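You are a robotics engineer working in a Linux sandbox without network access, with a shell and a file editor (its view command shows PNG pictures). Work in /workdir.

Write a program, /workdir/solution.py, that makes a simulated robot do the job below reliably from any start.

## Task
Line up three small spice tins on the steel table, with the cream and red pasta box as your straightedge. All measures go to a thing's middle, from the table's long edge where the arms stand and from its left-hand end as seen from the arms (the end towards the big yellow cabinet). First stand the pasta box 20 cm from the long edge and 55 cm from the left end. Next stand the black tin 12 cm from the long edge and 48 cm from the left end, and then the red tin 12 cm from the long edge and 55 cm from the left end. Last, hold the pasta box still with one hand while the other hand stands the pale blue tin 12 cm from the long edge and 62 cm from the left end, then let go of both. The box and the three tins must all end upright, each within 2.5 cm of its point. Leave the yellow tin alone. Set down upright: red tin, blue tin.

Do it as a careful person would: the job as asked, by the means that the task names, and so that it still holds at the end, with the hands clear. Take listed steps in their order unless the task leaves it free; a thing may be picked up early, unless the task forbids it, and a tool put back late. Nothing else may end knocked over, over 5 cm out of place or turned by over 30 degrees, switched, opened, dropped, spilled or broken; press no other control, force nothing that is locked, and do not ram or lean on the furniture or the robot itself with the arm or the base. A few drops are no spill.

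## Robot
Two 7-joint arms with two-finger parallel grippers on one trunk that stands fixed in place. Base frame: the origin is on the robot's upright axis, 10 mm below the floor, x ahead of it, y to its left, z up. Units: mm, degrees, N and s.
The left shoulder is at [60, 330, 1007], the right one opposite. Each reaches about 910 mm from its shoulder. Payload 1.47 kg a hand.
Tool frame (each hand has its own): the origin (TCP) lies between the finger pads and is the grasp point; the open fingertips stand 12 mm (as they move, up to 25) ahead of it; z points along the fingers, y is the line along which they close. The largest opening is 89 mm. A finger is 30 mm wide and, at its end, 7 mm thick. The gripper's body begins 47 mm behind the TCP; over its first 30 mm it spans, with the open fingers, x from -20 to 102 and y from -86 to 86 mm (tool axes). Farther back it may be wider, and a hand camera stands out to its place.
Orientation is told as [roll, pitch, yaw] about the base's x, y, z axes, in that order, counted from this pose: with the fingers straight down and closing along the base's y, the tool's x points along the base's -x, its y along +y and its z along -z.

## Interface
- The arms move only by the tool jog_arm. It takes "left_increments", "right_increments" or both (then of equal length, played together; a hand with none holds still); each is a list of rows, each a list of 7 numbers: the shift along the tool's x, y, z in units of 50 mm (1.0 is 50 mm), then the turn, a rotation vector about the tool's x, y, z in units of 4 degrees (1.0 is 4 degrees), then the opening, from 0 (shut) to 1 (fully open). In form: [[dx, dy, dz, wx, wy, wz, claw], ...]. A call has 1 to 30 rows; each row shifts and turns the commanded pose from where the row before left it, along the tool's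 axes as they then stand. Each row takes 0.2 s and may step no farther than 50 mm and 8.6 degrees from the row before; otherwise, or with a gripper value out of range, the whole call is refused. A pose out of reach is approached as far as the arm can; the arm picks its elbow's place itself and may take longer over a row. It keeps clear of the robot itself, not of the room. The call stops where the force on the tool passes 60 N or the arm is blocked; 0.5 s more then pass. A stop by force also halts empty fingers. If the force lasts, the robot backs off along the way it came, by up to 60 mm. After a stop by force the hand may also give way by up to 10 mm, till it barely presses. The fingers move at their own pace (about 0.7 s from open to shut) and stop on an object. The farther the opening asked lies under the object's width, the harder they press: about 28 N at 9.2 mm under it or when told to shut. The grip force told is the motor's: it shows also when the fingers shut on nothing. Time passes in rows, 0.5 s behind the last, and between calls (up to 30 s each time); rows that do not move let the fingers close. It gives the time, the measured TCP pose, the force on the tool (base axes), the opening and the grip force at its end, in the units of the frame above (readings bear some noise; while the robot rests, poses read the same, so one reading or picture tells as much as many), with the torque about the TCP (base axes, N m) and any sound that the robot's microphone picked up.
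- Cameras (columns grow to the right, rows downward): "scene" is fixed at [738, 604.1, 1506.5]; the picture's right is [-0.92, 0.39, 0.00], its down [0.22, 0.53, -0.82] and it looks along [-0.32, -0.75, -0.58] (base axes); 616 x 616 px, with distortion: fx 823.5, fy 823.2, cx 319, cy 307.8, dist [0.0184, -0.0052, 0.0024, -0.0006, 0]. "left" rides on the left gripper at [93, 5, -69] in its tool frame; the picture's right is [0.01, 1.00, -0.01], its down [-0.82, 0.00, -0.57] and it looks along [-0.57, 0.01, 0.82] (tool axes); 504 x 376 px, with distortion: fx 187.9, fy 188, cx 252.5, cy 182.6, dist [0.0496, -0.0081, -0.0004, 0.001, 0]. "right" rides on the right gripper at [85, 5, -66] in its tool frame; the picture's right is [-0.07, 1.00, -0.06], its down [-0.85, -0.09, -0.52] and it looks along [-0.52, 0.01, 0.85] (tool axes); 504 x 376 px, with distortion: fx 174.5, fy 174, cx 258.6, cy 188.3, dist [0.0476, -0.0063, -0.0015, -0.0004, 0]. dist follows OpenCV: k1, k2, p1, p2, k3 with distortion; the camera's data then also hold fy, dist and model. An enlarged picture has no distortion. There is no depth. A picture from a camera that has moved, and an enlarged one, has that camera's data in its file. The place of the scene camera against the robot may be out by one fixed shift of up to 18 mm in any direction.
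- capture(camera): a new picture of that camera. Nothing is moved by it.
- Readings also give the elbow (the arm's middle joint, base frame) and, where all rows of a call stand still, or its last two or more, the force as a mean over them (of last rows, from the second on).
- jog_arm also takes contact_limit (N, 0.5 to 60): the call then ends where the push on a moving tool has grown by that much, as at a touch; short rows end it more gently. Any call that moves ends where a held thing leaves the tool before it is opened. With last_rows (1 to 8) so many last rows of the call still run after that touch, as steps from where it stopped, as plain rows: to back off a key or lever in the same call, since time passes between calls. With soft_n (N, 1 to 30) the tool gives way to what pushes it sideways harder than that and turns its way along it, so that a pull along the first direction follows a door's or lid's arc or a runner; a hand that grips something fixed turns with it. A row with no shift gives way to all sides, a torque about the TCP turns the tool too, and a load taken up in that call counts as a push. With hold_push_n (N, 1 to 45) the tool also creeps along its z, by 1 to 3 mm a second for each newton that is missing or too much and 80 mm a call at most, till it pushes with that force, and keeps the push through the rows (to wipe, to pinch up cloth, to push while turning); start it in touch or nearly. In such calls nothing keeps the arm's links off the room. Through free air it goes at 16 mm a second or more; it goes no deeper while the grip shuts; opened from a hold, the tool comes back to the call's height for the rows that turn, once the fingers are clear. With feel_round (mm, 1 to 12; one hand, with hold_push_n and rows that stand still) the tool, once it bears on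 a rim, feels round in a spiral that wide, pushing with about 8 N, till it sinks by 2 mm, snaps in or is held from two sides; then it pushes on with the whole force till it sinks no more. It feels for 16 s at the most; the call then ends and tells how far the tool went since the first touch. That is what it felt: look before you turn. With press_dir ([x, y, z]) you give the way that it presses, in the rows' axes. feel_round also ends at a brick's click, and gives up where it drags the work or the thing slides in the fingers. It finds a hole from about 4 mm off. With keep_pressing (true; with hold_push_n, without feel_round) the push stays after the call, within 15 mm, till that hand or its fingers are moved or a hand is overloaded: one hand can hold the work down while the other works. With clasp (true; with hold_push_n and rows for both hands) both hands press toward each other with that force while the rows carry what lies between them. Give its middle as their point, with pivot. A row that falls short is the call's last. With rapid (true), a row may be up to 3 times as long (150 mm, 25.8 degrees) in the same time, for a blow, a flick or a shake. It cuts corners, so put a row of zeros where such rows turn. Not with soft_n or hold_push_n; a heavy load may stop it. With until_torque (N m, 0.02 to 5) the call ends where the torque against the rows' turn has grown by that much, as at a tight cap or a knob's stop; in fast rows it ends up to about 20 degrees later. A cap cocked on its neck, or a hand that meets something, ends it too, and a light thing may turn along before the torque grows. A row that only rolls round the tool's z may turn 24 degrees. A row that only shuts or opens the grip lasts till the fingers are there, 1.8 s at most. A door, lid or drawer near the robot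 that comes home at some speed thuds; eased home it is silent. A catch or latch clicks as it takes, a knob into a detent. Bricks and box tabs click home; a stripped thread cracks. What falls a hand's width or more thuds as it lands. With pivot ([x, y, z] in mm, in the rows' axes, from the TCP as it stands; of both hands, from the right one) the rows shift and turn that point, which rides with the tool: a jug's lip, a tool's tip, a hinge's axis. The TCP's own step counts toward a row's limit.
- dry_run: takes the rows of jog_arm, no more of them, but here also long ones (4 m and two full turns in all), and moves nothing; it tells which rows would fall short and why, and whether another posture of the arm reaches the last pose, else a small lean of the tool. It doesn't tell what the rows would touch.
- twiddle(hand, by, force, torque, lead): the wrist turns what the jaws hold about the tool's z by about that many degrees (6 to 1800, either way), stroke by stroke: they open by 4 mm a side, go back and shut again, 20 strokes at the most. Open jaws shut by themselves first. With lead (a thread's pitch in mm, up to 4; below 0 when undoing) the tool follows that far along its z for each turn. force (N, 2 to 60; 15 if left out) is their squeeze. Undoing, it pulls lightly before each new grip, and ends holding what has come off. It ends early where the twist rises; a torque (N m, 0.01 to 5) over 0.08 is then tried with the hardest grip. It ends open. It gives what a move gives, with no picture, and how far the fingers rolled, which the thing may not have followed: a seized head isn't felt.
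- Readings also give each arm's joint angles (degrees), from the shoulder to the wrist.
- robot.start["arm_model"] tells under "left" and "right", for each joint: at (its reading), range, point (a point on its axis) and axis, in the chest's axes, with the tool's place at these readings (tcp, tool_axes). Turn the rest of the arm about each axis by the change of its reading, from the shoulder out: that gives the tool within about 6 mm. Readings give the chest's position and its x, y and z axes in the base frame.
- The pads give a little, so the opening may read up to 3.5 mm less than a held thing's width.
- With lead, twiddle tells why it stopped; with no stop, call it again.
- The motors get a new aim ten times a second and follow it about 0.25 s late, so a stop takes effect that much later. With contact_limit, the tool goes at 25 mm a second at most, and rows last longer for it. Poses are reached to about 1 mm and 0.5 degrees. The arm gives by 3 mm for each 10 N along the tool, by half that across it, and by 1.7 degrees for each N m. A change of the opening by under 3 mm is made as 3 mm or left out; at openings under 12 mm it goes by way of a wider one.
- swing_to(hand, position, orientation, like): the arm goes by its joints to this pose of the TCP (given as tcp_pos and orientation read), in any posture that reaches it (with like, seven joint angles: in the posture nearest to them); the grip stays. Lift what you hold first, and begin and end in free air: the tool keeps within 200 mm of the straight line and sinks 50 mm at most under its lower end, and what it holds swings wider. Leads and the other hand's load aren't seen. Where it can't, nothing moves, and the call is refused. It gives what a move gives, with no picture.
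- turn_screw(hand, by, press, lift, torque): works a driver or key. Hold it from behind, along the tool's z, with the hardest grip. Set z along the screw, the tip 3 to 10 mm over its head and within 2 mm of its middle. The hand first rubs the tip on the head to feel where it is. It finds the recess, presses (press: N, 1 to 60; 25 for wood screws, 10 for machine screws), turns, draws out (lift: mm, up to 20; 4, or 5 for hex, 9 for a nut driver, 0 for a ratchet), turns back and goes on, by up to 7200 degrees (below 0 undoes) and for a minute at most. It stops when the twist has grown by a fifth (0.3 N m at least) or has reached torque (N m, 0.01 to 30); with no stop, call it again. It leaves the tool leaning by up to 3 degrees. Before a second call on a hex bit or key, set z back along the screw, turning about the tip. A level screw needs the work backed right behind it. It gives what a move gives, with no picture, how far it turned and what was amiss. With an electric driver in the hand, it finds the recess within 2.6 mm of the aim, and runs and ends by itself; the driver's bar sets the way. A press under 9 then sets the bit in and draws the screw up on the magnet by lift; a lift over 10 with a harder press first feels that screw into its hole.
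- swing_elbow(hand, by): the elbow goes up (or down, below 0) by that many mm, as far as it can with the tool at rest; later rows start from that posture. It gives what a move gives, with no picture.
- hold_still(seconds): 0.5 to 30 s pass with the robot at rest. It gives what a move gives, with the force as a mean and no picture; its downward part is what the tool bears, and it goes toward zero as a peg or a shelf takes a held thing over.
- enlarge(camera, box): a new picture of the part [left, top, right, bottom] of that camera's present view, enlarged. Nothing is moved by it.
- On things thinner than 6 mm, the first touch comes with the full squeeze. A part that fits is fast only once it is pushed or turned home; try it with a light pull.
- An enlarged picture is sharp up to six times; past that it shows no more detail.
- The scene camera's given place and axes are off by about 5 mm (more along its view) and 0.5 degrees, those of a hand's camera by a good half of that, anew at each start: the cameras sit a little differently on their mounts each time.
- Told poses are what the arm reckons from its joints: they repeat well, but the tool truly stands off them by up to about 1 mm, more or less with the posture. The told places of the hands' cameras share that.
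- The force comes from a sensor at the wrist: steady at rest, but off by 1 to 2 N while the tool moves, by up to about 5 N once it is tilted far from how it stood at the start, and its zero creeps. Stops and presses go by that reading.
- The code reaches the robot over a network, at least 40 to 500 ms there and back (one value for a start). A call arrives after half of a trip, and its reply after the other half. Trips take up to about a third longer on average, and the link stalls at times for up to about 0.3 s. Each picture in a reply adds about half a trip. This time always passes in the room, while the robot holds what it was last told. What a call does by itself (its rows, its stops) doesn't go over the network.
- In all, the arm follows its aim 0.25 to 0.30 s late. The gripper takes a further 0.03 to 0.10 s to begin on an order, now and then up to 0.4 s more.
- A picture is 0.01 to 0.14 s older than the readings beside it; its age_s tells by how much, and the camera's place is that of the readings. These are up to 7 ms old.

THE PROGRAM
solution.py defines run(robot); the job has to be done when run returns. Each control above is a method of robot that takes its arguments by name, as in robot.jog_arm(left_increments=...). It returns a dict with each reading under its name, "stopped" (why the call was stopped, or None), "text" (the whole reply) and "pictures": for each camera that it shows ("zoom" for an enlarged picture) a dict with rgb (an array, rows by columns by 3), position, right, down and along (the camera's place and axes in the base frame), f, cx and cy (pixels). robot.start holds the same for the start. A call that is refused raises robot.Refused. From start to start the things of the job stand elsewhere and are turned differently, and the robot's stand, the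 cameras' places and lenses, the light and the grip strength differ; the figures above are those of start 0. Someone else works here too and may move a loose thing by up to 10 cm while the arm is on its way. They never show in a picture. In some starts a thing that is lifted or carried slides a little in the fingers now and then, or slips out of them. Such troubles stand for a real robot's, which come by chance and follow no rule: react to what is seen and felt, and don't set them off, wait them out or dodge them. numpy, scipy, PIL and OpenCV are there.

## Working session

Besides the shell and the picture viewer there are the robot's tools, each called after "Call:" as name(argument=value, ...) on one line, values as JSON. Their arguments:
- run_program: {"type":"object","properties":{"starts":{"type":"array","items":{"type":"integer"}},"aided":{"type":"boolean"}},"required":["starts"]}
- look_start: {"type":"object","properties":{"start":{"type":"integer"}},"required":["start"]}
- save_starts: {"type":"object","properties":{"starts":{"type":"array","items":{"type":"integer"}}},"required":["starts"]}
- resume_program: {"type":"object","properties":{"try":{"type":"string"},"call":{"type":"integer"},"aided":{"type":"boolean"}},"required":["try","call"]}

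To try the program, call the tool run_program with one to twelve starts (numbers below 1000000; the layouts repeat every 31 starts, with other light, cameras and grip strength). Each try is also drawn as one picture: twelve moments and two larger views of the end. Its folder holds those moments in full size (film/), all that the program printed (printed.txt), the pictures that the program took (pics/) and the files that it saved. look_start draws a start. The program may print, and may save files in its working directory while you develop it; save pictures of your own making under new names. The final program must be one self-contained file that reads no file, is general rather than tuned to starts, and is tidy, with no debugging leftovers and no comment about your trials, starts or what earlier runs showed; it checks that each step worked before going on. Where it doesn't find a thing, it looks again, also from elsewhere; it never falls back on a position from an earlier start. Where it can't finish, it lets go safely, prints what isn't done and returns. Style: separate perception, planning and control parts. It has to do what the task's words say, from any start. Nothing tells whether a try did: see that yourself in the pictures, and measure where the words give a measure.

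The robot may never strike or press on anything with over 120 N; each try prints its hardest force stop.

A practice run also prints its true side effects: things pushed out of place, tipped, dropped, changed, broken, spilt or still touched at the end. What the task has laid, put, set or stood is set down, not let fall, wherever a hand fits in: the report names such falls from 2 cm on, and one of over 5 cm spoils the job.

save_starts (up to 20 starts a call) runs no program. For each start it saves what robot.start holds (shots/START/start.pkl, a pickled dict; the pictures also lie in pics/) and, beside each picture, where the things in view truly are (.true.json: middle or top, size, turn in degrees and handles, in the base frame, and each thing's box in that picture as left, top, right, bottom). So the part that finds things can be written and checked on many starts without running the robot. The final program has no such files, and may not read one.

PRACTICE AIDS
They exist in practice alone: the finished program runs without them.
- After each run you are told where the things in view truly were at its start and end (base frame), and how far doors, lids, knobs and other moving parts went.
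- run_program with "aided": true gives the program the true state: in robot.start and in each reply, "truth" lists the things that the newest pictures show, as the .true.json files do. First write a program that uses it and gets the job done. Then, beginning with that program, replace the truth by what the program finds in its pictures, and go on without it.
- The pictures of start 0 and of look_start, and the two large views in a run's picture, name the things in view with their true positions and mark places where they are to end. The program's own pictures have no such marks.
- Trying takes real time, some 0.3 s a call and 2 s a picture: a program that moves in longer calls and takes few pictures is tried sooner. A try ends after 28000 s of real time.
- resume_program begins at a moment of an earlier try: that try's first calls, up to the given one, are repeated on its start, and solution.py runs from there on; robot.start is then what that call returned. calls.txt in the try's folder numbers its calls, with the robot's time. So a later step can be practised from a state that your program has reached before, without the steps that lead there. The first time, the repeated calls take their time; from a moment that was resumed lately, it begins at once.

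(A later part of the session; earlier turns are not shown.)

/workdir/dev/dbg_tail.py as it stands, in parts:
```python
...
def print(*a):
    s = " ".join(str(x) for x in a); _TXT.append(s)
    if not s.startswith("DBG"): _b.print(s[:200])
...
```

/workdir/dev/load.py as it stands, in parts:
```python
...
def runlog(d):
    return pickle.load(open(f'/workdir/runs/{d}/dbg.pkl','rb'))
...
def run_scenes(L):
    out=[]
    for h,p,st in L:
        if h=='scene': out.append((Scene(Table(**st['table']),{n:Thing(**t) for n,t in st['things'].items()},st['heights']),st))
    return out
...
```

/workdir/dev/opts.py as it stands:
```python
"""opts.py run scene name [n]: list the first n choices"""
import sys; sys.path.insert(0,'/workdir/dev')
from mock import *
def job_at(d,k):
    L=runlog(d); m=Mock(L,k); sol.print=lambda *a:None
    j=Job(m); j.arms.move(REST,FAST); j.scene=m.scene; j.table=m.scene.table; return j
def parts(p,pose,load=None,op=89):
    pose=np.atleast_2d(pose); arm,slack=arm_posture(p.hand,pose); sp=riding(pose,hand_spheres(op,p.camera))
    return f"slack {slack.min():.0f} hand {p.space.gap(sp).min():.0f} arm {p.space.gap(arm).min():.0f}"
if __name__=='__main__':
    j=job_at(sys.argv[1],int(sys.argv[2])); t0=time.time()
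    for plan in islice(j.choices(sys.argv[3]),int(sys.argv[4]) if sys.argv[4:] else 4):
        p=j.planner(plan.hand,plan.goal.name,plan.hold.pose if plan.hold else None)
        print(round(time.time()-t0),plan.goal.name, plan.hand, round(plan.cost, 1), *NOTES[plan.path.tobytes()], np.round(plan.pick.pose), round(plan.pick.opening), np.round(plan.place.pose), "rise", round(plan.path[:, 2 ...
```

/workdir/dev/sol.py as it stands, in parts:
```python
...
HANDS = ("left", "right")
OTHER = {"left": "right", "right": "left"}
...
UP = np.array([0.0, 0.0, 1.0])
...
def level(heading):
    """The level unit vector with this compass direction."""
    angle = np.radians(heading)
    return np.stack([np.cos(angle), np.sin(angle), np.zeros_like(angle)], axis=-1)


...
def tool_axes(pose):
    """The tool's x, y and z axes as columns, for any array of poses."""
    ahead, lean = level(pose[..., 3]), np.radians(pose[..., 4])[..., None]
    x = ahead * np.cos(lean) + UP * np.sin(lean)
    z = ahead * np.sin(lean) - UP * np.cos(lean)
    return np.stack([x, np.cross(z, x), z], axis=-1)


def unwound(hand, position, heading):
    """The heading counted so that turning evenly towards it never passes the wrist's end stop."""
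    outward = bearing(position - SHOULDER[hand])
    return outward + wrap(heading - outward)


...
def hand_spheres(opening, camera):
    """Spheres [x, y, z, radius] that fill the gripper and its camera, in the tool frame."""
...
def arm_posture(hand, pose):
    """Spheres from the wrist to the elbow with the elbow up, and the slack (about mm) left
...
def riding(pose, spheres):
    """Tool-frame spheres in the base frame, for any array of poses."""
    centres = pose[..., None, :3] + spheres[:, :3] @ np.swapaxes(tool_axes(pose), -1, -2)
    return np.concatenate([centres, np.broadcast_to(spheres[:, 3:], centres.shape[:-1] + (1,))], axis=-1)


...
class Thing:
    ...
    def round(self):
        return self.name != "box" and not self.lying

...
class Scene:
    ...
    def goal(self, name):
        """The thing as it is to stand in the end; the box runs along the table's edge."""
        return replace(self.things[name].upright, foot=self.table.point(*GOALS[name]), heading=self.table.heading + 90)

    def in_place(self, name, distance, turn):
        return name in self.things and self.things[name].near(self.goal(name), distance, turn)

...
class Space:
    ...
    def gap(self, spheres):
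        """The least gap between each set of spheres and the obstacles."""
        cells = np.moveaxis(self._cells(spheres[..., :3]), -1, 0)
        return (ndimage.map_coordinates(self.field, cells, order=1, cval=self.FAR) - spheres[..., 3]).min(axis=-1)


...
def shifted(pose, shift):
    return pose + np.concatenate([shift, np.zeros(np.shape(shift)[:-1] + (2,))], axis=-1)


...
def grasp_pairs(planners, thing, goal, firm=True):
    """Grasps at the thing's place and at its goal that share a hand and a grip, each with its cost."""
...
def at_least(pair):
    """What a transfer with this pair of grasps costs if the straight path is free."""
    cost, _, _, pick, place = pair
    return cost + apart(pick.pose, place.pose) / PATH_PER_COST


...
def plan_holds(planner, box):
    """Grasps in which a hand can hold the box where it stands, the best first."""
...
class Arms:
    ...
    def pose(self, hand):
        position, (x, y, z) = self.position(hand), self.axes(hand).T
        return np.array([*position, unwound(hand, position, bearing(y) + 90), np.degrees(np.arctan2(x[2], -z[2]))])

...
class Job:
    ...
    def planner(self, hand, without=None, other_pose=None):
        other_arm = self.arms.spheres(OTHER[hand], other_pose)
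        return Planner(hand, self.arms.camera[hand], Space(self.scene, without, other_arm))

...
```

View /workdir/runs/022_start110/film.png

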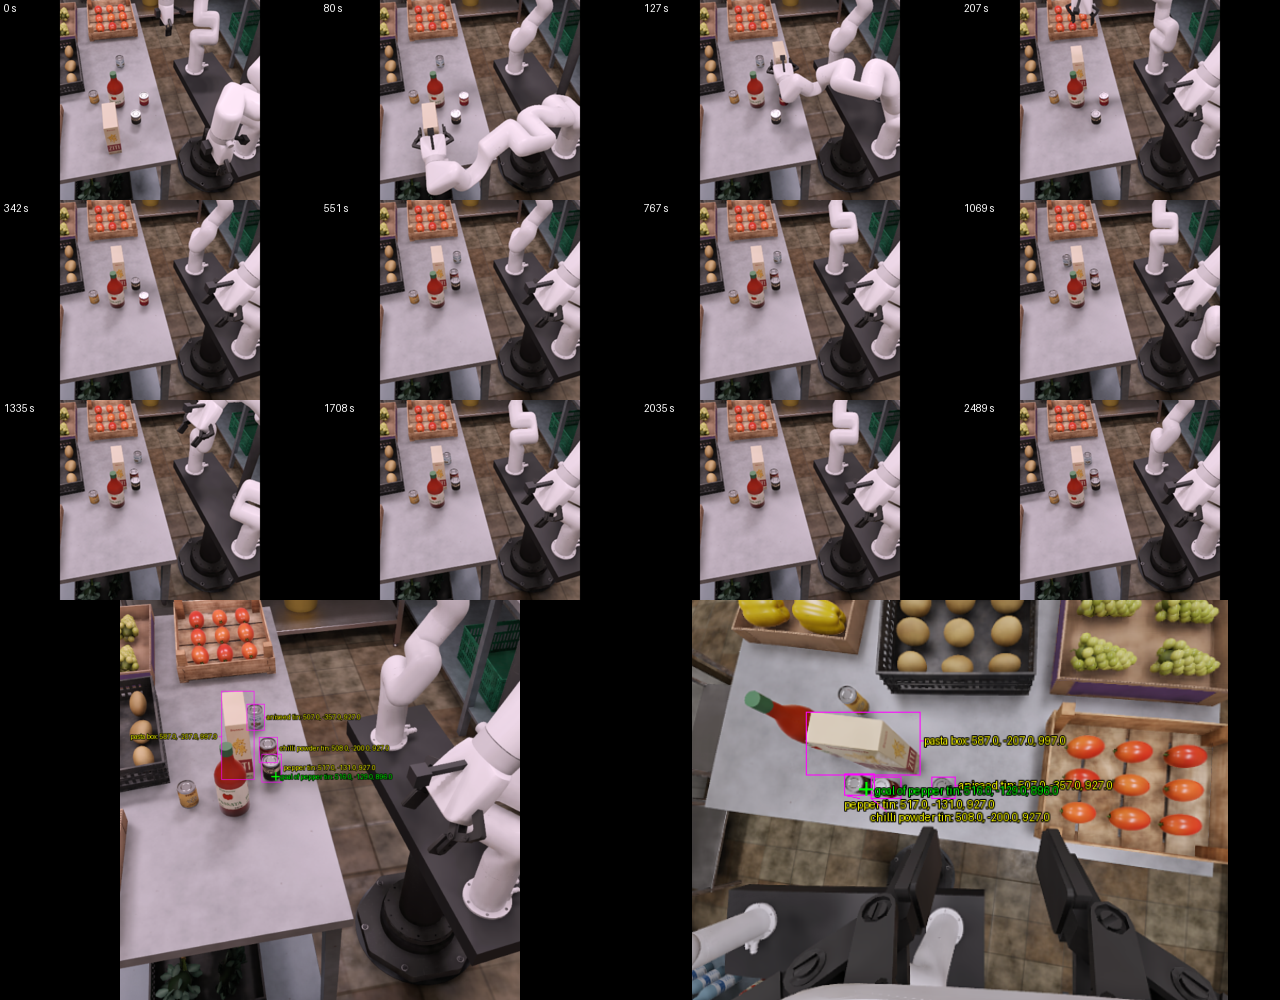

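```bash
cd /workdir && cp solution.py /tmp/final_022.py && grep dry_run runs/022_start110/calls.txt | awk '{printf "%s(%d) ", $1, $2}' | cut -c1-900
```

```text
21(66) 75(171) 114(250) 166(342) 217(426) 218(430) 219(433) 220(436) 221(466) 265(540) 266(544) 267(547) 268(551) 269(581) 308(648) 309(652) 310(655) 311(659) 312(689) 350(756) 351(759) 352(763) 353(767) 354(797) 392(865) 393(868) 394(872) 395(875) 396(905) 435(974) 436(977) 437(981) 438(985) 439(1015) 478(1079) 479(1081) 480(1083) 481(1086) 482(1109) 520(1170) 521(1172) 522(1175) 523(1177) 524(1201) 560(1261) 561(1263) 562(1266) 563(1268) 564(1293) 602(1359) 603(1361) 604(1364) 605(1366) 606(1389) 643(1455) 644(1458) 645(1462) 646(1465) 647(1495) 684(1559) 685(1563) 686(1566) 687(1569) 688(1599) 726(1667) 727(1670) 728(1674) 729(1677) 730(1707) 768(1776) 769(1780) 770(1783) 771(1786) 772(1817) 810(1884) 811(1888) 812(1891) 813(1895) 814(1925) 852(1994) 853(1998) 854(2001) 855(2005) 856(2035) 895(2103) 896(2106) 897(2109) 898(2113) 899(2143) 936(2209) 937(2212) 938(2215) 939(2218) 940(22
```

```bash
cd /workdir/dev && cat > holds.py <<'E'
from opts import *
for run in sys.argv[1:]:
    L=runlog(run); scs=run_scenes(L); k=next(i for i,(s,_) in enumerate(scs) if s.in_place('red',14,7))
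    j=job_at(run,k); sc=j.scene; box=sc.things['box']; blue=sc.things['blue']; goal=sc.goal('blue')
    print(run,k,box.foot,box.size,blue.foot)
    for hand in HANDS:
        H=plan_holds(j.planner(hand,'box'),box); print(' hold',hand,len(H),sorted({(round(h.pose[3]),round(h.pose[4])) for h in H}))
        for i,h in enumerate(H):
            if i%5==0:
                c=[at_least(p) for p in grasp_pairs([j.planner(OTHER[hand],'blue',h.pose)],blue,goal)]
                print('    ',i,np.round(h.pose),round(h.cost,1),len(c),round(min(c,default=0),1))
E
python3 holds.py 020_start79 2>&1 | cut -c1-260; grep "plan blue" ../runs/011_start17/dbg.txt ../runs/012_start48/dbg.txt | cut -c1-220
```

```text
020_start79 4 [ 586.3 -209.7  898.1] [138.2  60.2 199.7] [ 556.1 -342.2  898.1]
 hold left 0 []
 hold right 381 [(-97, -15), (-97, 0), (-97, 6), (-97, 12), (-97, 18), (-97, 24), (-97, 30), (-97, 36), (83, -15), (83, 0), (83, 6), (83, 12), (83, 18), (83, 24), (83, 30), (83, 36), (83, 42), (83, 48), (83, 54), (83, 60), (83, 66), (83, 72), (83, 78), (83, 84
     0 [ 580. -259. 1070.   83.   48.] 0.7 0 0
     5 [ 580. -260. 1070.   83.   60.] 0.6 0 0
     10 [ 581. -254. 1078.   83.   48.] 0.7 0 0
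     15 [ 581. -255. 1070.   83.   54.] 1.1 0 0
     20 [ 581. -249. 1078.   83.   48.] 0.9 0 0
     25 [ 581. -255. 1039.   83.   72.] 1.0 0 0
     30 [ 581. -249. 1079.   83.   42.] 0.9 0 0
     35 [ 581. -255. 1061.   83.   72.] 1.0 0 0
     40 [ 580. -259. 1062.   83.   48.] 1.7 0 0
     45 [ 581. -249. 1070.   83.   48.] 1.7 0 0
     50 [ 582. -243. 1072.   83.   18.] 0.7 15 14.8
     55 [ 583. -237. 1072.   83.   12.] 0.6 18 14.8
     60 [ 581. -250. 1061.   83.   72.] 1.3 0 0
     65 [ 581. -250. 1039.   83.   78.] 1.3 0 0
     70 [ 585. -222. 1072.   83.   12.] 0.6 18 14.5
     75 [ 581. -250. 1051.   83.   78.] 1.3 0 0
     80 [ 583. -237. 1072.   83.    6.] 0.6 18 14.5
     85 [ 581. -250. 1061.   83.   78.] 1.3 0 0
     90 [ 582. -248. 1071.   83.   24.] 1.2 12 14.8
     95 [ 581. -250. 1069.   83.   72.] 1.3 0 0
     100 [ 580. -260. 1069.   83.   72.] 1.2 0 0
     105 [ 581. -252. 1072.   83.    6.] 0.6 18 14.8
     110 [ 581. -250. 1069.   83.   66.] 1.6 0 0
     115 [ 582. -245. 1078.   83.   54.] 1.7 0 0
     120 [ 581. -250. 1069.   83.   78.] 1.3 0 0
     125 [ 582. -247. 1072.   83.    0.] 0.6 18 14.5
     130 [ 582. -242. 1064.   83.    6.] 1.1 18 14.8
     135 [ 586. -210. 1072.   83.    6.] 0.7 18 14.5
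     140 [ 585. -224. 1079.   83.   36.] 1.5 18 14.8
     145 [ 581. -250. 1050.   83.   84.] 1.5 0 0
     150 [ 580. -257. 1080.   83.   12.] 0.5 18 14.8
     155 [ 586. -209. 1072.  -97.    6.] 0.8 18 14.6
     160 [ 582. -246. 1050.   83.   84.] 1.6 0 0
     165 [ 585. -222. 1064.   83.    0.] 1.1 18 14.5
     170 [ 580. -257. 1064.   83.    6.] 1.1 12 14.9
     175 [ 583. -237. 1080.   83.    0.] 0.6 18 14.5
     180 [ 583. -237. 1064.   83.   12.] 1.7 18 14.8
     185 [ 581. -250. 1077.   83.   78.] 1.3 0 0
     190 [ 585. -222. 1080.   83.    0.] 0.6 18 14.5
     195 [ 586. -209. 1064.  -97.    6.] 1.3 18 14.6
     200 [ 581. -251. 1050.   83.   88.] 1.8 0 0
     205 [ 581. -251. 1060.   83.   88.] 1.7 0 0
     210 [ 580. -257. 1064.   83.   12.] 1.6 12 14.9
     215 [ 582. -246. 1038.   83.   88.] 2.0 0 0
     220 [ 588. -198. 1064.  -97.    0.] 1.0 18 14.6
     225 [ 586. -210. 1080.   83.    0.] 0.8 18 14.5
     230 [ 581. -255. 1060.   83.   88.] 2.0 0 0
     235 [ 582. -245. 1077.   83.   78.] 1.8 0 0
     240 [ 582. -246. 1076.   83.   84.] 1.6 0 0
     245 [ 581. -255. 1038.   83.   88.] 2.3 0 0
     250 [ 586. -211. 1080.  -97.  -15.] 0.6 15 14.5
     255 [ 582. -246. 1080.   83.  -15.] 0.8 18 14.6
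     260 [ 583. -236. 1072.   83.  -15.] 1.4 18 14.6
     265 [ 588. -197. 1080.  -97.   18.] 1.5 18 14.7
     270 [ 590. -183. 1064.  -97.    0.] 1.0 18 14.6
     275 [ 581. -253. 1064.   83.   18.] 2.8 12 14.9
     280 [ 582. -241. 1038.   83.   88.] 2.9 0 0
     285 [ 590. -182. 1072.  -97.   12.] 1.4 18 14.6
     290 [ 590. -177. 1072.  -97.    6.] 1.0 18 14.6
     295 [ 590. -183. 1080.  -97.    0.] 0.7 18 14.6
     300 [ 590. -177. 1064.  -97.    6.] 1.5 18 14.6
     305 [ 582. -241. 1076.   83.   88.] 2.6 0 0
     310 [ 580. -260. 1076.   83.   88.] 2.4 0 0
     315 [ 591. -173. 1080.  -97.    0.] 0.7 18 14.6
     320 [ 591. -173. 1080.  -97.    6.] 1.0 18 14.6
     325 [ 588. -199. 1064.  -97.  -15.] 2.2 12 14.5
     330 [ 583. -236. 1064.   83.  -15.] 2.9 18 14.6
     335 [ 592. -168. 1080.  -97.    6.] 1.1 18 14.6
     340 [ 590. -177. 1064.  -97.   12.] 2.6 18 14.6
     345 [ 590. -177. 1072.  -97.   18.] 2.8 18 15.9
     350 [ 588. -196. 1079.  -97.   30.] 3.8 12 18.6
     355 [ 592. -164. 1080.  -97.  -15.] 0.9 18 14.5
     360 [ 592. -162. 1080.  -97.   12.] 2.2 18 14.9
     365 [ 590. -182. 1064.  -97.   18.] 4.8 18 15.7
     370 [ 588. -196. 1071.  -97.   30.] 5.9 12 18.7
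     375 [ 592. -162. 1072.  -97.   18.] 4.5 12 16.4
     380 [ 592. -162. 1064.  -97.   18.] 6.9 12 16.6
../runs/011_start17/dbg.txt:DBG plan blue right 7.3 [6.5 0.8 4.7 0.8] offset 0 depth 25 [ 554. -348.  934.   60.   50.] 89 [ 498. -273.  934.   83.   50.] rise 30 hold [ 590. -176. 1075.  -97.   42.]
../runs/012_start48/dbg.txt:DBG plan blue right 7.5 [6.8 0.8 4.8 0.7] offset 0 depth 29 [ 554. -345.  931. -128.  -25.] 89 [ 495. -269.  931. -135.  -25.] rise 30 hold [ 588. -160. 1078.  -97.   36.]
```

```bash
cd /workdir/dev && python3 - <<'E'
from opts import *
for run in ('020_start79','012_start48','011_start17'):
    L=runlog(run); k=next(i for i,(s,_) in enumerate(run_scenes(L)) if s.in_place('red',14,7))
    j=job_at(run,k); box=j.scene.things['box']; p=j.planner('left','box'); side=box.heading+(180 if level(box.heading)[1]>0 else 0)
    print(run,'left holds',len(plan_holds(p,box)),' rows lean; cols (offset,depth): slack/hand gap')
    for lean in (24,30,36,42,48):
        row=f'  {lean}: '
        for off,dep in product((27,37,47,54),(14,22)):
            pads=box.foot-off*level(side)+(box.size[2]-dep)*UP; pose=np.array([*pads,unwound('left',pads,side),lean]); pose=shifted(pose,-4*tool_axes(pose)[:,2])
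            row+=f' ({off},{dep}) {arm_posture("left",pose)[1]:3.0f}/{p.space.gap(riding(pose[None],hand_spheres(89,p.camera)))[0]:3.0f}'
        print(row)
E
```

```text
020_start79 left holds 0  rows lean; cols (offset,depth): slack/hand gap
  24:  (27,14) -23/ 27 (27,22) -20/ 22 (37,14) -19/ 20 (37,22) -15/ 14 (47,14) -15/ 15 (47,22) -11/  8 (54,14) -12/ 13 (54,22)  -8/  5
  30:  (27,14)  -7/ 16 (27,22)  -4/ 11 (37,14)  -3/  9 (37,22)   0/  3 (47,14)   1/  5 (47,22)   4/ -3 (54,14)   3/  4 (54,22)   7/ -4
  36:  (27,14)   7/  6 (27,22)  10/  2 (37,14)  11/ -2 (37,22)  14/ -7 (47,14)  15/ -5 (47,22)  18/-13 (54,14)  17/ -5 (54,22)  20/-13
  42:  (27,14)  21/ -3 (27,22)  23/ -9 (37,14)  24/-12 (37,22)  27/-14 (47,14)  28/-15 (47,22)  31/-18 (54,14)  30/-15 (54,22)  33/-18
  48:  (27,14)  33/-13 (27,22)  35/-18 (37,14)  36/-18 (37,22)  39/-18 (47,14)  39/-18 (47,22)  42/-18 (54,14)  42/-18 (54,22)  44/-18
012_start48 left holds 0  rows lean; cols (offset,depth): slack/hand gap
  24:  (27,14) -19/ 29 (27,22) -16/ 24 (37,14) -15/ 22 (37,22) -11/ 16 (47,14) -10/ 15 (47,22)  -7/  9 (54,14)  -7/ 12 (54,22)  -4/  5
  30:  (27,14)  -3/ 19 (27,22)   0/ 13 (37,14)   1/ 11 (37,22)   4/  6 (47,14)   5/  5 (47,22)   8/ -2 (54,14)   8/  2 (54,22)  11/ -5
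  36:  (27,14)  11/  9 (27,22)  14/  3 (37,14)  15/  0 (37,22)  18/ -3 (47,14)  19/ -6 (47,22)  22/-12 (54,14)  22/ -7 (54,22)  25/-15
  42:  (27,14)  25/ -1 (27,22)  28/ -8 (37,14)  28/ -8 (37,22)  31/-11 (47,14)  32/-17 (47,22)  35/-18 (54,14)  34/-17 (54,22)  37/-18
  48:  (27,14)  37/-13 (27,22)  39/-16 (37,14)  40/-15 (37,22)  43/-18 (47,14)  44/-18 (47,22)  46/-18 (54,14)  46/-18 (54,22)  49/-18
011_start17 left holds 1  rows lean; cols (offset,depth): slack/hand gap
  24:  (27,14) -23/ 38 (27,22) -20/ 33 (37,14) -19/ 30 (37,22) -15/ 26 (47,14) -14/ 23 (47,22) -11/ 18 (54,14) -11/ 19 (54,22)  -8/ 13
  30:  (27,14)  -7/ 28 (27,22)  -4/ 23 (37,14)  -3/ 20 (37,22)   1/ 15 (47,14)   1/ 12 (47,22)   5/  7 (54,14)   4/  8 (54,22)   7/  2
  36:  (27,14)   8/ 18 (27,22)  11/ 12 (37,14)  12/ 10 (37,22)  15/  6 (47,14)  16/  2 (47,22)  19/ -3 (54,14)  18/ -2 (54,22)  21/ -9
  42:  (27,14)  21/  6 (27,22)  24/  2 (37,14)  25/  1 (37,22)  28/ -6 (47,14)  29/ -8 (47,22)  31/ -9 (54,14)  31/-13 (54,22)  34/-16
  48:  (27,14)  33/ -5 (27,22)  36/ -7 (37,14)  37/-11 (37,22)  40/-16 (47,14)  41/-13 (47,22)  43/-18 (54,14)  43/-18 (54,22)  45/-18
```

```bash
cd /workdir && wc -l src/*.py && cat src/40_plan.py
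```

```text
  139 src/10_model.py
  151 src/20_view.py
  520 src/30_find.py
  370 src/40_plan.py
  132 src/50_control.py
  298 src/60_task.py
 1610 total
# =====================================================================================
# Planning
# =====================================================================================

LEAST_GAP, LEAST_SLACK = 2.5, 2.0
CARRY_HEIGHT, PATH_STEP = 30.0, 10.0
PATH_PER_COST = 300.0  # mm of free way that weigh as much as one unit of a grasp's cost
STOPOVER_COST = 7.0
PAD_MIDDLE = 4.0  # ahead of the TCP


class Space:
    """Distances to all that stands on the table but one thing, and to the other arm."""
    CELL, BORDER, FAR = HEIGHT_CELL, 32, 160.0

    def __init__(self, scene, without, spheres):
        self.table = scene.table
        heights = np.pad(scene.heights, self.BORDER)
        self.first = np.append(self.table.measures(table_grid(self.table, self.CELL)[0, 0]) - self.BORDER * self.CELL, 0)
        levels = np.arange(0, TALLEST + 1.5 * self.FAR, self.CELL)
        solid = levels < heights[..., None]
        self.field = np.minimum(ndimage.distance_transform_edt(~solid, self.CELL) - self.CELL / 2, self.FAR)
        inward, along = self.first[:2, None, None] + np.indices(heights.shape) * self.CELL
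        points = self.table.point(inward, along)[:, :, None] + levels[:, None] * UP
        for thing in scene.things.values():
            if thing.name != without:
                part = self._around(thing.middle, norm(thing.size) / 2)
                self.field[part] = np.minimum(self.field[part], thing.distance(points[part]))
        for sphere in spheres:
            part = self._around(sphere[:3], sphere[3])
            self.field[part] = np.minimum(self.field[part], norm(points[part] - sphere[:3]) - sphere[3] - 15)

    def _cells(self, points):
        places = np.concatenate([self.table.measures(points), points[..., 2:] - self.table.top], axis=-1)
        return (places - self.first) / self.CELL

    def _around(self, point, radius):
        half = (radius + self.FAR) / self.CELL
        return tuple(slice(max(int(cell - half), 0), max(int(cell + half) + 1, 0)) for cell in self._cells(point))

    def gap(self, spheres):
        """The least gap between each set of spheres and the obstacles."""
        cells = np.moveaxis(self._cells(spheres[..., :3]), -1, 0)
        return (ndimage.map_coordinates(self.field, cells, order=1, cval=self.FAR) - spheres[..., 3]).min(axis=-1)


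@dataclass
class Grasp:
    """A hand's pose round a thing, the pose clear above it, and the opening between the two."""
    pose: np.ndarray
    above: np.ndarray
    opening: float
    cost: float


@dataclass
class Transfer:
    """How one hand takes a thing, moves it along a path and stands it down."""
    hand: str
    pick: Grasp
    path: np.ndarray
    place: Grasp
    goal: Thing
    cost: float
    landings: np.ndarray = None  # where along the path it can be set down early; None if it is never lifted
    hold: Grasp = None  # how the other hand holds the box meanwhile, if it does


def fill(thing):
    """Spheres that fill a thing, from its foot and in its own axes."""
    radius = thing.size[1] / 2
    reach = thing.size / 2 - radius + (0 if thing.round else 6)
    lengthwise = np.linspace(-reach[0], reach[0], 1 if thing.round else 4)
    upward = np.linspace(radius - 10, thing.size[2] - radius + 10, 3 if thing.round else 6)
    return np.array([[x, 0, z, radius + 2] for x in lengthwise for z in upward])


def righting_sense(lean):
    """Which way a hand with this lean has room to swing by a right angle: 1 lifts the end of a tin that is ahead."""
    return 1 if lean < 30 else -1


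def righted(grip):
    """A grip on a lying tin once the hand has stood it up."""
    lean, offset, height, cost = grip
    sense = righting_sense(lean)
    return np.array([lean + 90 * sense, sense * (height - TIN_DIAMETER / 2), TIN_HEIGHT / 2 - sense * offset, cost])


def grips(thing, firm=False):
    """Ways to hold a thing: rows of [lean, the pads' offset from its middle towards the hand, their height, cost].

    A firm grip on the box is deep and near enough to its middle for it neither to swing nor to slide out.
    """
    length, _, height = thing.size
    if thing.round:
        return np.array([[lean, 0, part * height, abs(lean - 20) / 40 + 15 * (part - 0.53)]
                         for lean, part in product(range(-25, 66, 6), (0.53, 0.6))])
    if thing.lying:
        return np.array([[lean, -7 * righting_sense(lean), 0.64 * height, abs(lean - 20) / 40] for lean in range(-37, 72, 6)])
    rows = []
    for lean, offset, depth in product((-15, *range(0, 85, 6), 88), (0, 12, *(length / 2 - np.arange(22, 43, 5))),
                                       (22, 30, 38, 48, 60)):
        sine, cosine = abs(np.sin(np.radians(lean))), np.cos(np.radians(lean))
        towards_palm = min((length / 2 - offset) * sine + depth * cosine, (depth + 15 * sine) / cosine)
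        if towards_palm < 46 and (not firm or (depth >= 30 and offset < 42)):
            rows.append([lean, offset, height - depth, (offset / 22) ** 2 + (max(42 - depth, 0) / 12) ** 2 + abs(lean) / 120])
    return np.array(rows)


def load_spheres(thing, grip, turn=0):
    """The spheres of a held thing in the tool frame, with the thing turned against the hand's heading."""
    lean, offset, height, _ = grip
    spheres = fill(thing)
    spheres[:, :3] = (spheres[:, :3] + [offset, 0, -height]) @ tool_axes(np.array([0, 0, 0, -turn, lean])) + [0, 0, PAD_MIDDLE]
    return spheres


def shifted(pose, shift):
    return pose + np.concatenate([shift, np.zeros(np.shape(shift)[:-1] + (2,))], axis=-1)


def travel(knots):
    """The length of each leg of a path, with turns counted by how far they swing the hand."""
    return norm(np.diff(knots, axis=-2) * [1, 1, 1, 2.5, 2.5])


def resampled(knots, parts):
    """The poses at these parts (0 to 1) of a path's length."""
    marks = np.append(0, np.cumsum(travel(knots) + 1e-6))
    return np.stack([np.interp(parts * marks[-1], marks, values) for values in np.transpose(knots)], axis=-1)


class Planner:
    """Grasps and paths of one hand in a space."""

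    def __init__(self, hand, camera, space):
        self.hand, self.camera, self.space = hand, camera, space

    def rate(self, poses, opening, load=None):
        """For each pose its margin (below 0 it is ruled out) and a cost for coming close to anything."""
        arm, slack = arm_posture(self.hand, poses)
        spheres = riding(poses, hand_spheres(opening, self.camera))
        lowest = np.minimum(*[(part[..., 2] - part[..., 3]).min(axis=-1) for part in (spheres, arm)])
        gap, arm_gap = np.minimum(self.space.gap(spheres), 6 * (lowest - self.space.table.top - 4)), self.space.gap(arm)
        if load is not None:
            carried = riding(poses, load)
            inside_edges = self.space.table.measures(carried[..., :3]).min(axis=(-1, -2))
            gap = np.minimum.reduce([gap, self.space.gap(carried), inside_edges - 20])
        # The arm picks its elbow's place itself, so it is given a wider berth than the hand.
        cost = sum(weight * np.exp(-np.maximum(room, -5) / scale)
                   for weight, room, scale in ((12, gap, 7), (14, arm_gap, 22), (6, slack, 10)))
        return np.minimum(np.minimum(gap, arm_gap) - LEAST_GAP, slack - LEAST_SLACK), cost

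    def grasps(self, thing, grip, opening, skews=(0,), lift=CARRY_HEIGHT):
        """The grasps of a thing with this grip: the best one from each side."""
        lean, offset, height, _ = grip
        sides = np.arange(0, 360, 7.5) if thing.round else thing.heading + np.array([0, 180])
        side, skew, slant = (values.ravel() for values in np.meshgrid(sides, skews, (0, np.sin(np.radians(lean)))))
        pads = thing.foot - offset * level(side) + height * UP
        poses = np.column_stack([pads, unwound(self.hand, pads, side + skew), np.full(len(side), lean)])
        poses = shifted(poses, -PAD_MIDDLE * tool_axes(poses)[..., 2])
        way_out = (min(thing.size[2] - height, 45) + 42) * (UP - slant[:, None] * level(side))
        way = shifted(poses[:, None], np.linspace(0, 1, 6)[:, None] * way_out[:, None])
        margin, cost = self.rate(way, opening)
        fingers = riding(way, hand_spheres(opening + 3, self.camera))
        own_gap = (thing.distance(fingers[..., :3]) - fingers[..., 3]).min(axis=(1, 2))
        margin = np.minimum.reduce([margin.min(axis=1), own_gap - 4, self.rate(shifted(poses, lift * UP), thing.size[1])[0]])
        cost = cost.max(axis=1) + np.abs(skew) / 10 + 0.3 * np.abs(slant) + np.abs(poses[:, 3]) / 400
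        cost += 0 if thing.round else 8 * np.exp(-np.abs(own_gap) / 4)
        best = {side[k] // 30: k for k in np.argsort(-cost) if margin[k] > 0}
        return [Grasp(way[k, 0], way[k, -1], opening, cost[k]) for k in best.values()]

    def path(self, start, end, opening, load=None, may_rise=True):
        """Knots of a clear path (or None) and its cost. An empty hand keeps high; a load stays upright and low.

        Random detours are rated, and the best ones are varied further in ever smaller steps.
        """
        random = np.random.default_rng(0)
        straight = np.linspace(start, end, 6)
        if load is not None:
            straight[1:, 4] = end[4]
        inner = np.array([0, 1, 1, 1, 1, 0])[:, None]
        freedom = [1, 1, 0.6 * may_rise, 0.25, 0.15 * (load is None)]
        ends = min(self.rate(np.array([start, end]), opening, load)[0].min(), 0)

        def costs(paths):
            legs = travel(paths)
            poses = np.array([resampled(knots, np.linspace(0, 1, 40)[1:-1]) for knots in paths])
            margin, cost = self.rate(poses, opening, load)
            if load is None:
                cost += np.interp(poses[..., 2] - self.space.table.top, (220, TALLEST), (1.2, 0))
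            else:
                cost += np.interp(poses[..., 2] - min(start[2], end[2]), (0, 8, 25, 300), (0, 0.6, 6, 24))
            return legs.sum(axis=1) * (1 + cost.mean(axis=1)) + 300 * np.maximum(ends - margin, 0).sum(axis=1)

        best = np.array([straight + inner * [0, 0, rise * may_rise, 0, 0] for rise in (0, 40, 80, 150, 220, 290)])
        for spread in (130, 100, 70, 50, 35, 25, 15, 10):
            noise = random.normal(size=(260, 6, 5)) * 0.6 + random.normal(size=(260, 1, 5)) * 0.8
            noise *= spread * inner * freedom * random.uniform(0.3, 1, (260, 1, 1))
            paths = np.concatenate([best, best[random.integers(len(best), size=260)] + noise])
            paths[..., 2] = np.maximum(paths[..., 2], min(start[2], end[2]))
            best = paths[np.argsort(costs(paths))[:8]]
        for knots in best:
            if self.rate(resampled(knots, np.linspace(0, 1, 200)), opening, load)[0].min() > ends - 0.5:
                return knots, costs(knots[None])[0] / PATH_PER_COST
        return None, np.inf


def apart(pose, other):
    return travel(np.array([pose, other]))[0]


def lid_ahead(tin, grasp):
    return dot(level(grasp.pose[3]), tin.axes[0]) > 0


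def grasp_pairs(planners, thing, goal, firm=True):
    """Grasps at the thing's place and at its goal that share a hand and a grip, each with its cost."""
    width, righting = thing.size[1], thing.lying and not goal.lying
    skews = (-20, -10, 0, 10, 20) if thing.lying else (0,)
    for planner, grip in product(planners, grips(thing, firm)):
        last_grip = righted(grip) if righting else grip
        places = planner.grasps(goal, last_grip, MAX_OPENING if thing.name == "box" else width + 8)
        for narrowed, opening in enumerate((MAX_OPENING, width + 20, width + 12) if places else ()):
            for pick, place in product(planner.grasps(thing, grip, opening, skews), places):
                wanted_ahead = righting_sense(grip[0]) > 0 if righting else lid_ahead(goal, place)
                if not thing.lying or lid_ahead(thing, pick) == wanted_ahead:
                    turn = abs(pick.pose[3] - place.pose[3]) / 80
                    yield grip[3] + pick.cost + place.cost + turn + narrowed ** 2, planner, last_grip, pick, place


def at_least(pair):
    """What a transfer with this pair of grasps costs if the straight path is free."""
    cost, _, _, pick, place = pair
    return cost + apart(pick.pose, place.pose) / PATH_PER_COST


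def plan_carry(pair, goal):
    """The transfer between a pair of grasps, or None."""
    cost, planner, grip, pick, place = pair
    load, lift = load_spheres(goal, grip), CARRY_HEIGHT * UP
    start, end = shifted(pick.pose, lift), shifted(place.pose, lift)
    path, path_cost = min((planner.path(start, end, goal.size[1], load, may_rise) for may_rise in (False, True)),
                          key=lambda found: found[1])
    if path is None:
        return None
    path = resampled(path, np.linspace(0, 1, int(travel(path).sum() / PATH_STEP) + 2))
    drops = path[:, 2] - place.pose[2]
    free_below = planner.rate(shifted(path, -drops[:, None] * UP), place.opening, load)[0] > 0
    landings = free_below & (drops < TIN_HEIGHT) & (np.abs(path[:, 4] - place.pose[4]) < 1)
    NOTES[path.tobytes()] = (np.round([cost, pick.cost, place.cost, path_cost], 1), "offset", round(grip[1]), "depth", round(goal.size[2] - grip[2]))  # DBG
    return Transfer(planner.hand, pick, path, place, goal, cost + path_cost, landings)


def plan_transfers(planners, thing, goal, firm=True, tries=16):
    """Ways to move a thing to a goal, the best first.

    Paths are sought for the most promising pairs of grasps, passing over ones much like an earlier pair;
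    a transfer is handed out once no later pair can clearly beat it.
    """
    tried, found = [], []
    for pair in sorted(grasp_pairs(planners, thing, goal, firm), key=at_least):
        _, planner, _, pick, place = pair
        if any(planner is other and apart(pick.pose, a.pose) + apart(place.pose, b.pose) < 25 + 10 * len(tried)
               for _, other, _, a, b in tried):
            continue
        while found and found[0].cost < at_least(pair) + 1:
            yield found.pop(0)
        tried.append(pair)
        found = sorted(filter(None, found + [plan_carry(pair, goal)]), key=lambda transfer: transfer.cost)
        if len(tried) == tries:
            break
    yield from found


def free_places(scene, thing):
    """Places in front of the arms where a thing can rest with room round it."""
    space = Space(scene, thing.name, [])
    turns = (0,) if thing.round else (0, 60, 120, 180) if thing.lying else (-30, 0, 30)
    for inward, along, turn in product((140, 200) if thing.lying else (80, 140, 200, 260), range(150, 900, 70), turns):
        place = replace(thing, foot=scene.table.point(inward, along), heading=scene.table.heading + 90 + turn)
        spheres = fill(place)
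        spheres[:, :3] = place.foot + spheres[:, :3] @ place.axes
        if space.gap(spheres[None])[0] > 25:
            yield place


def plan_stopovers(planners, scene, thing, goal):
    """Transfers to a place from which the thing can be taken afresh; their cost includes the way on from there."""
    def least_cost(start, end):
        return min(map(at_least, grasp_pairs(planners, start, end)), default=np.inf)

    def handiest(like):
        places = [place for place in free_places(scene, like) if not (place.near(thing, 60, 20) or place.near(goal, 80, 20))]
        places.sort(key=lambda place: norm(place.foot - thing.foot) + norm(place.foot - goal.foot) + norm(place.foot[:2]))
        return places[:8 if like.round else 24]

    rated = [(least_cost(thing, place), least_cost(place, goal), place)
             for place in handiest(thing) + (handiest(thing.upright) if thing.lying else [])]
    transfers = []
    for first, onward, place in sorted(rated, key=lambda entry: entry[0] + entry[1])[:3]:
        for transfer in islice(plan_transfers(planners, thing, place, tries=4), int(first + onward < np.inf)):
            transfers.append(replace(transfer, cost=transfer.cost + STOPOVER_COST + onward))
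    return sorted(transfers, key=lambda transfer: transfer.cost)


def turned(pose, centre, angle):
    """The pose swung round an upright axis."""
    position = centre + Rotation.from_euler("z", angle, degrees=True).apply(pose[:3] - centre)
    return np.array([*position, pose[3] + angle, pose[4]])


def carried_to(plan, at):
    """The thing as it would stand under this point of a transfer's path."""
    pose, end = plan.path[at], plan.place.pose
    foot = turned(np.append(plan.goal.foot, [0, 0]), end[:3], pose[3] - end[3])[:3] + (pose - end)[:3] * [1, 1, 0]
    return replace(plan.goal, foot=foot, heading=plan.goal.heading + pose[3] - end[3])


def plan_turns(planners, box, goal):
    """Ways to turn a far box on the spot so that a firm grip reaches it, the best first.

    For this the fingers may meet it askew, which reaches farther than a grip that could lift it.
    """
    picks = [(planner, grip, pick) for planner in planners for grip in grips(box)
             for pick in planner.grasps(box, grip, MAX_OPENING, skews=np.arange(-30, 31, 3), lift=0)]
    turns = []
    for angle in (-48, -36, -24, -12, 12, 24, 36, 48):
        after = replace(box, heading=box.heading + angle)
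        facing = min(abs(wrap(after.heading - bearing(box.foot - shoulder), 180)) for shoulder in SHOULDER.values())
        onward = min((grip[3] + pick.cost for planner, grip in product(planners, grips(box, firm=True))
                      for pick in planner.grasps(after, grip, MAX_OPENING)), default=30 + facing / 3)
        onward = min(onward + 10, min(map(at_least, grasp_pairs(planners, after, goal)), default=np.inf))
        for planner, grip, pick in picks:
            # The box may stay askew or turn in line with the fingers: there has to be room for both.
            load = np.vstack([load_spheres(box, grip, turn) for turn in (wrap(box.heading - pick.pose[3], 180), 0)])
            path = np.array([turned(pick.pose, box.foot, part) for part in np.linspace(0, angle, 8)])
            place = replace(pick, pose=path[-1], above=turned(pick.above, box.foot, angle))
            margin, cost = planner.rate(np.vstack([path[1:], place.above]), MAX_OPENING, load)
            if margin.min() > 0:
                total = pick.cost + cost.max() + grip[2] / 20 + abs(angle) / 15 + onward
                turns.append(Transfer(planner.hand, pick, path, place, after, total))
                NOTES[path.tobytes()] = ("TURN", angle, "skew", round(wrap(pick.pose[3] - box.heading, 180)), np.round([pick.cost, cost.max(), onward], 1), "offset", round(grip[1]), "depth", round(box.size[2] - grip[2]))  # DBG
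    return sorted(turns, key=lambda turn: turn.cost)[:60:6]


def plan_holds(planner, box):
    """Grasps in which a hand can hold the box where it stands, the best first."""
    holds = []
    for grip in grips(box):
        for grasp in planner.grasps(box, grip, MAX_OPENING, lift=0):
            nearer = norm(box.foot - SHOULDER[planner.hand]) - norm(grasp.pose[:3] - SHOULDER[planner.hand])
            holds.append((grasp.cost + 0.2 * grip[3] - nearer / 15 + abs(grip[0] - 50) / 30, grasp))
    return [grasp for _, grasp in sorted(holds, key=lambda hold: hold[0])]


def goal_choices(scene, name):
    """A thing's goal, then places a little off it in case the fingers have no room there."""
    goal = scene.goal(name)
    return [goal] + [replace(goal, foot=goal.foot + 8 * level(scene.table.heading + way)) for way in (225, 135, 0)]


def spare_places(scene, thing, blocked):
    """A few places for a thing that are well away from the blocked thing and from the goals, the nearest first."""
    keep_off = np.array([blocked.foot] + [scene.table.point(*goal) for goal in GOALS.values()])
    places = [place for place in free_places(scene, thing) if norm(place.foot - keep_off).min() > 140]
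    return sorted(places, key=lambda place: norm(place.foot - thing.foot))[:3]
```

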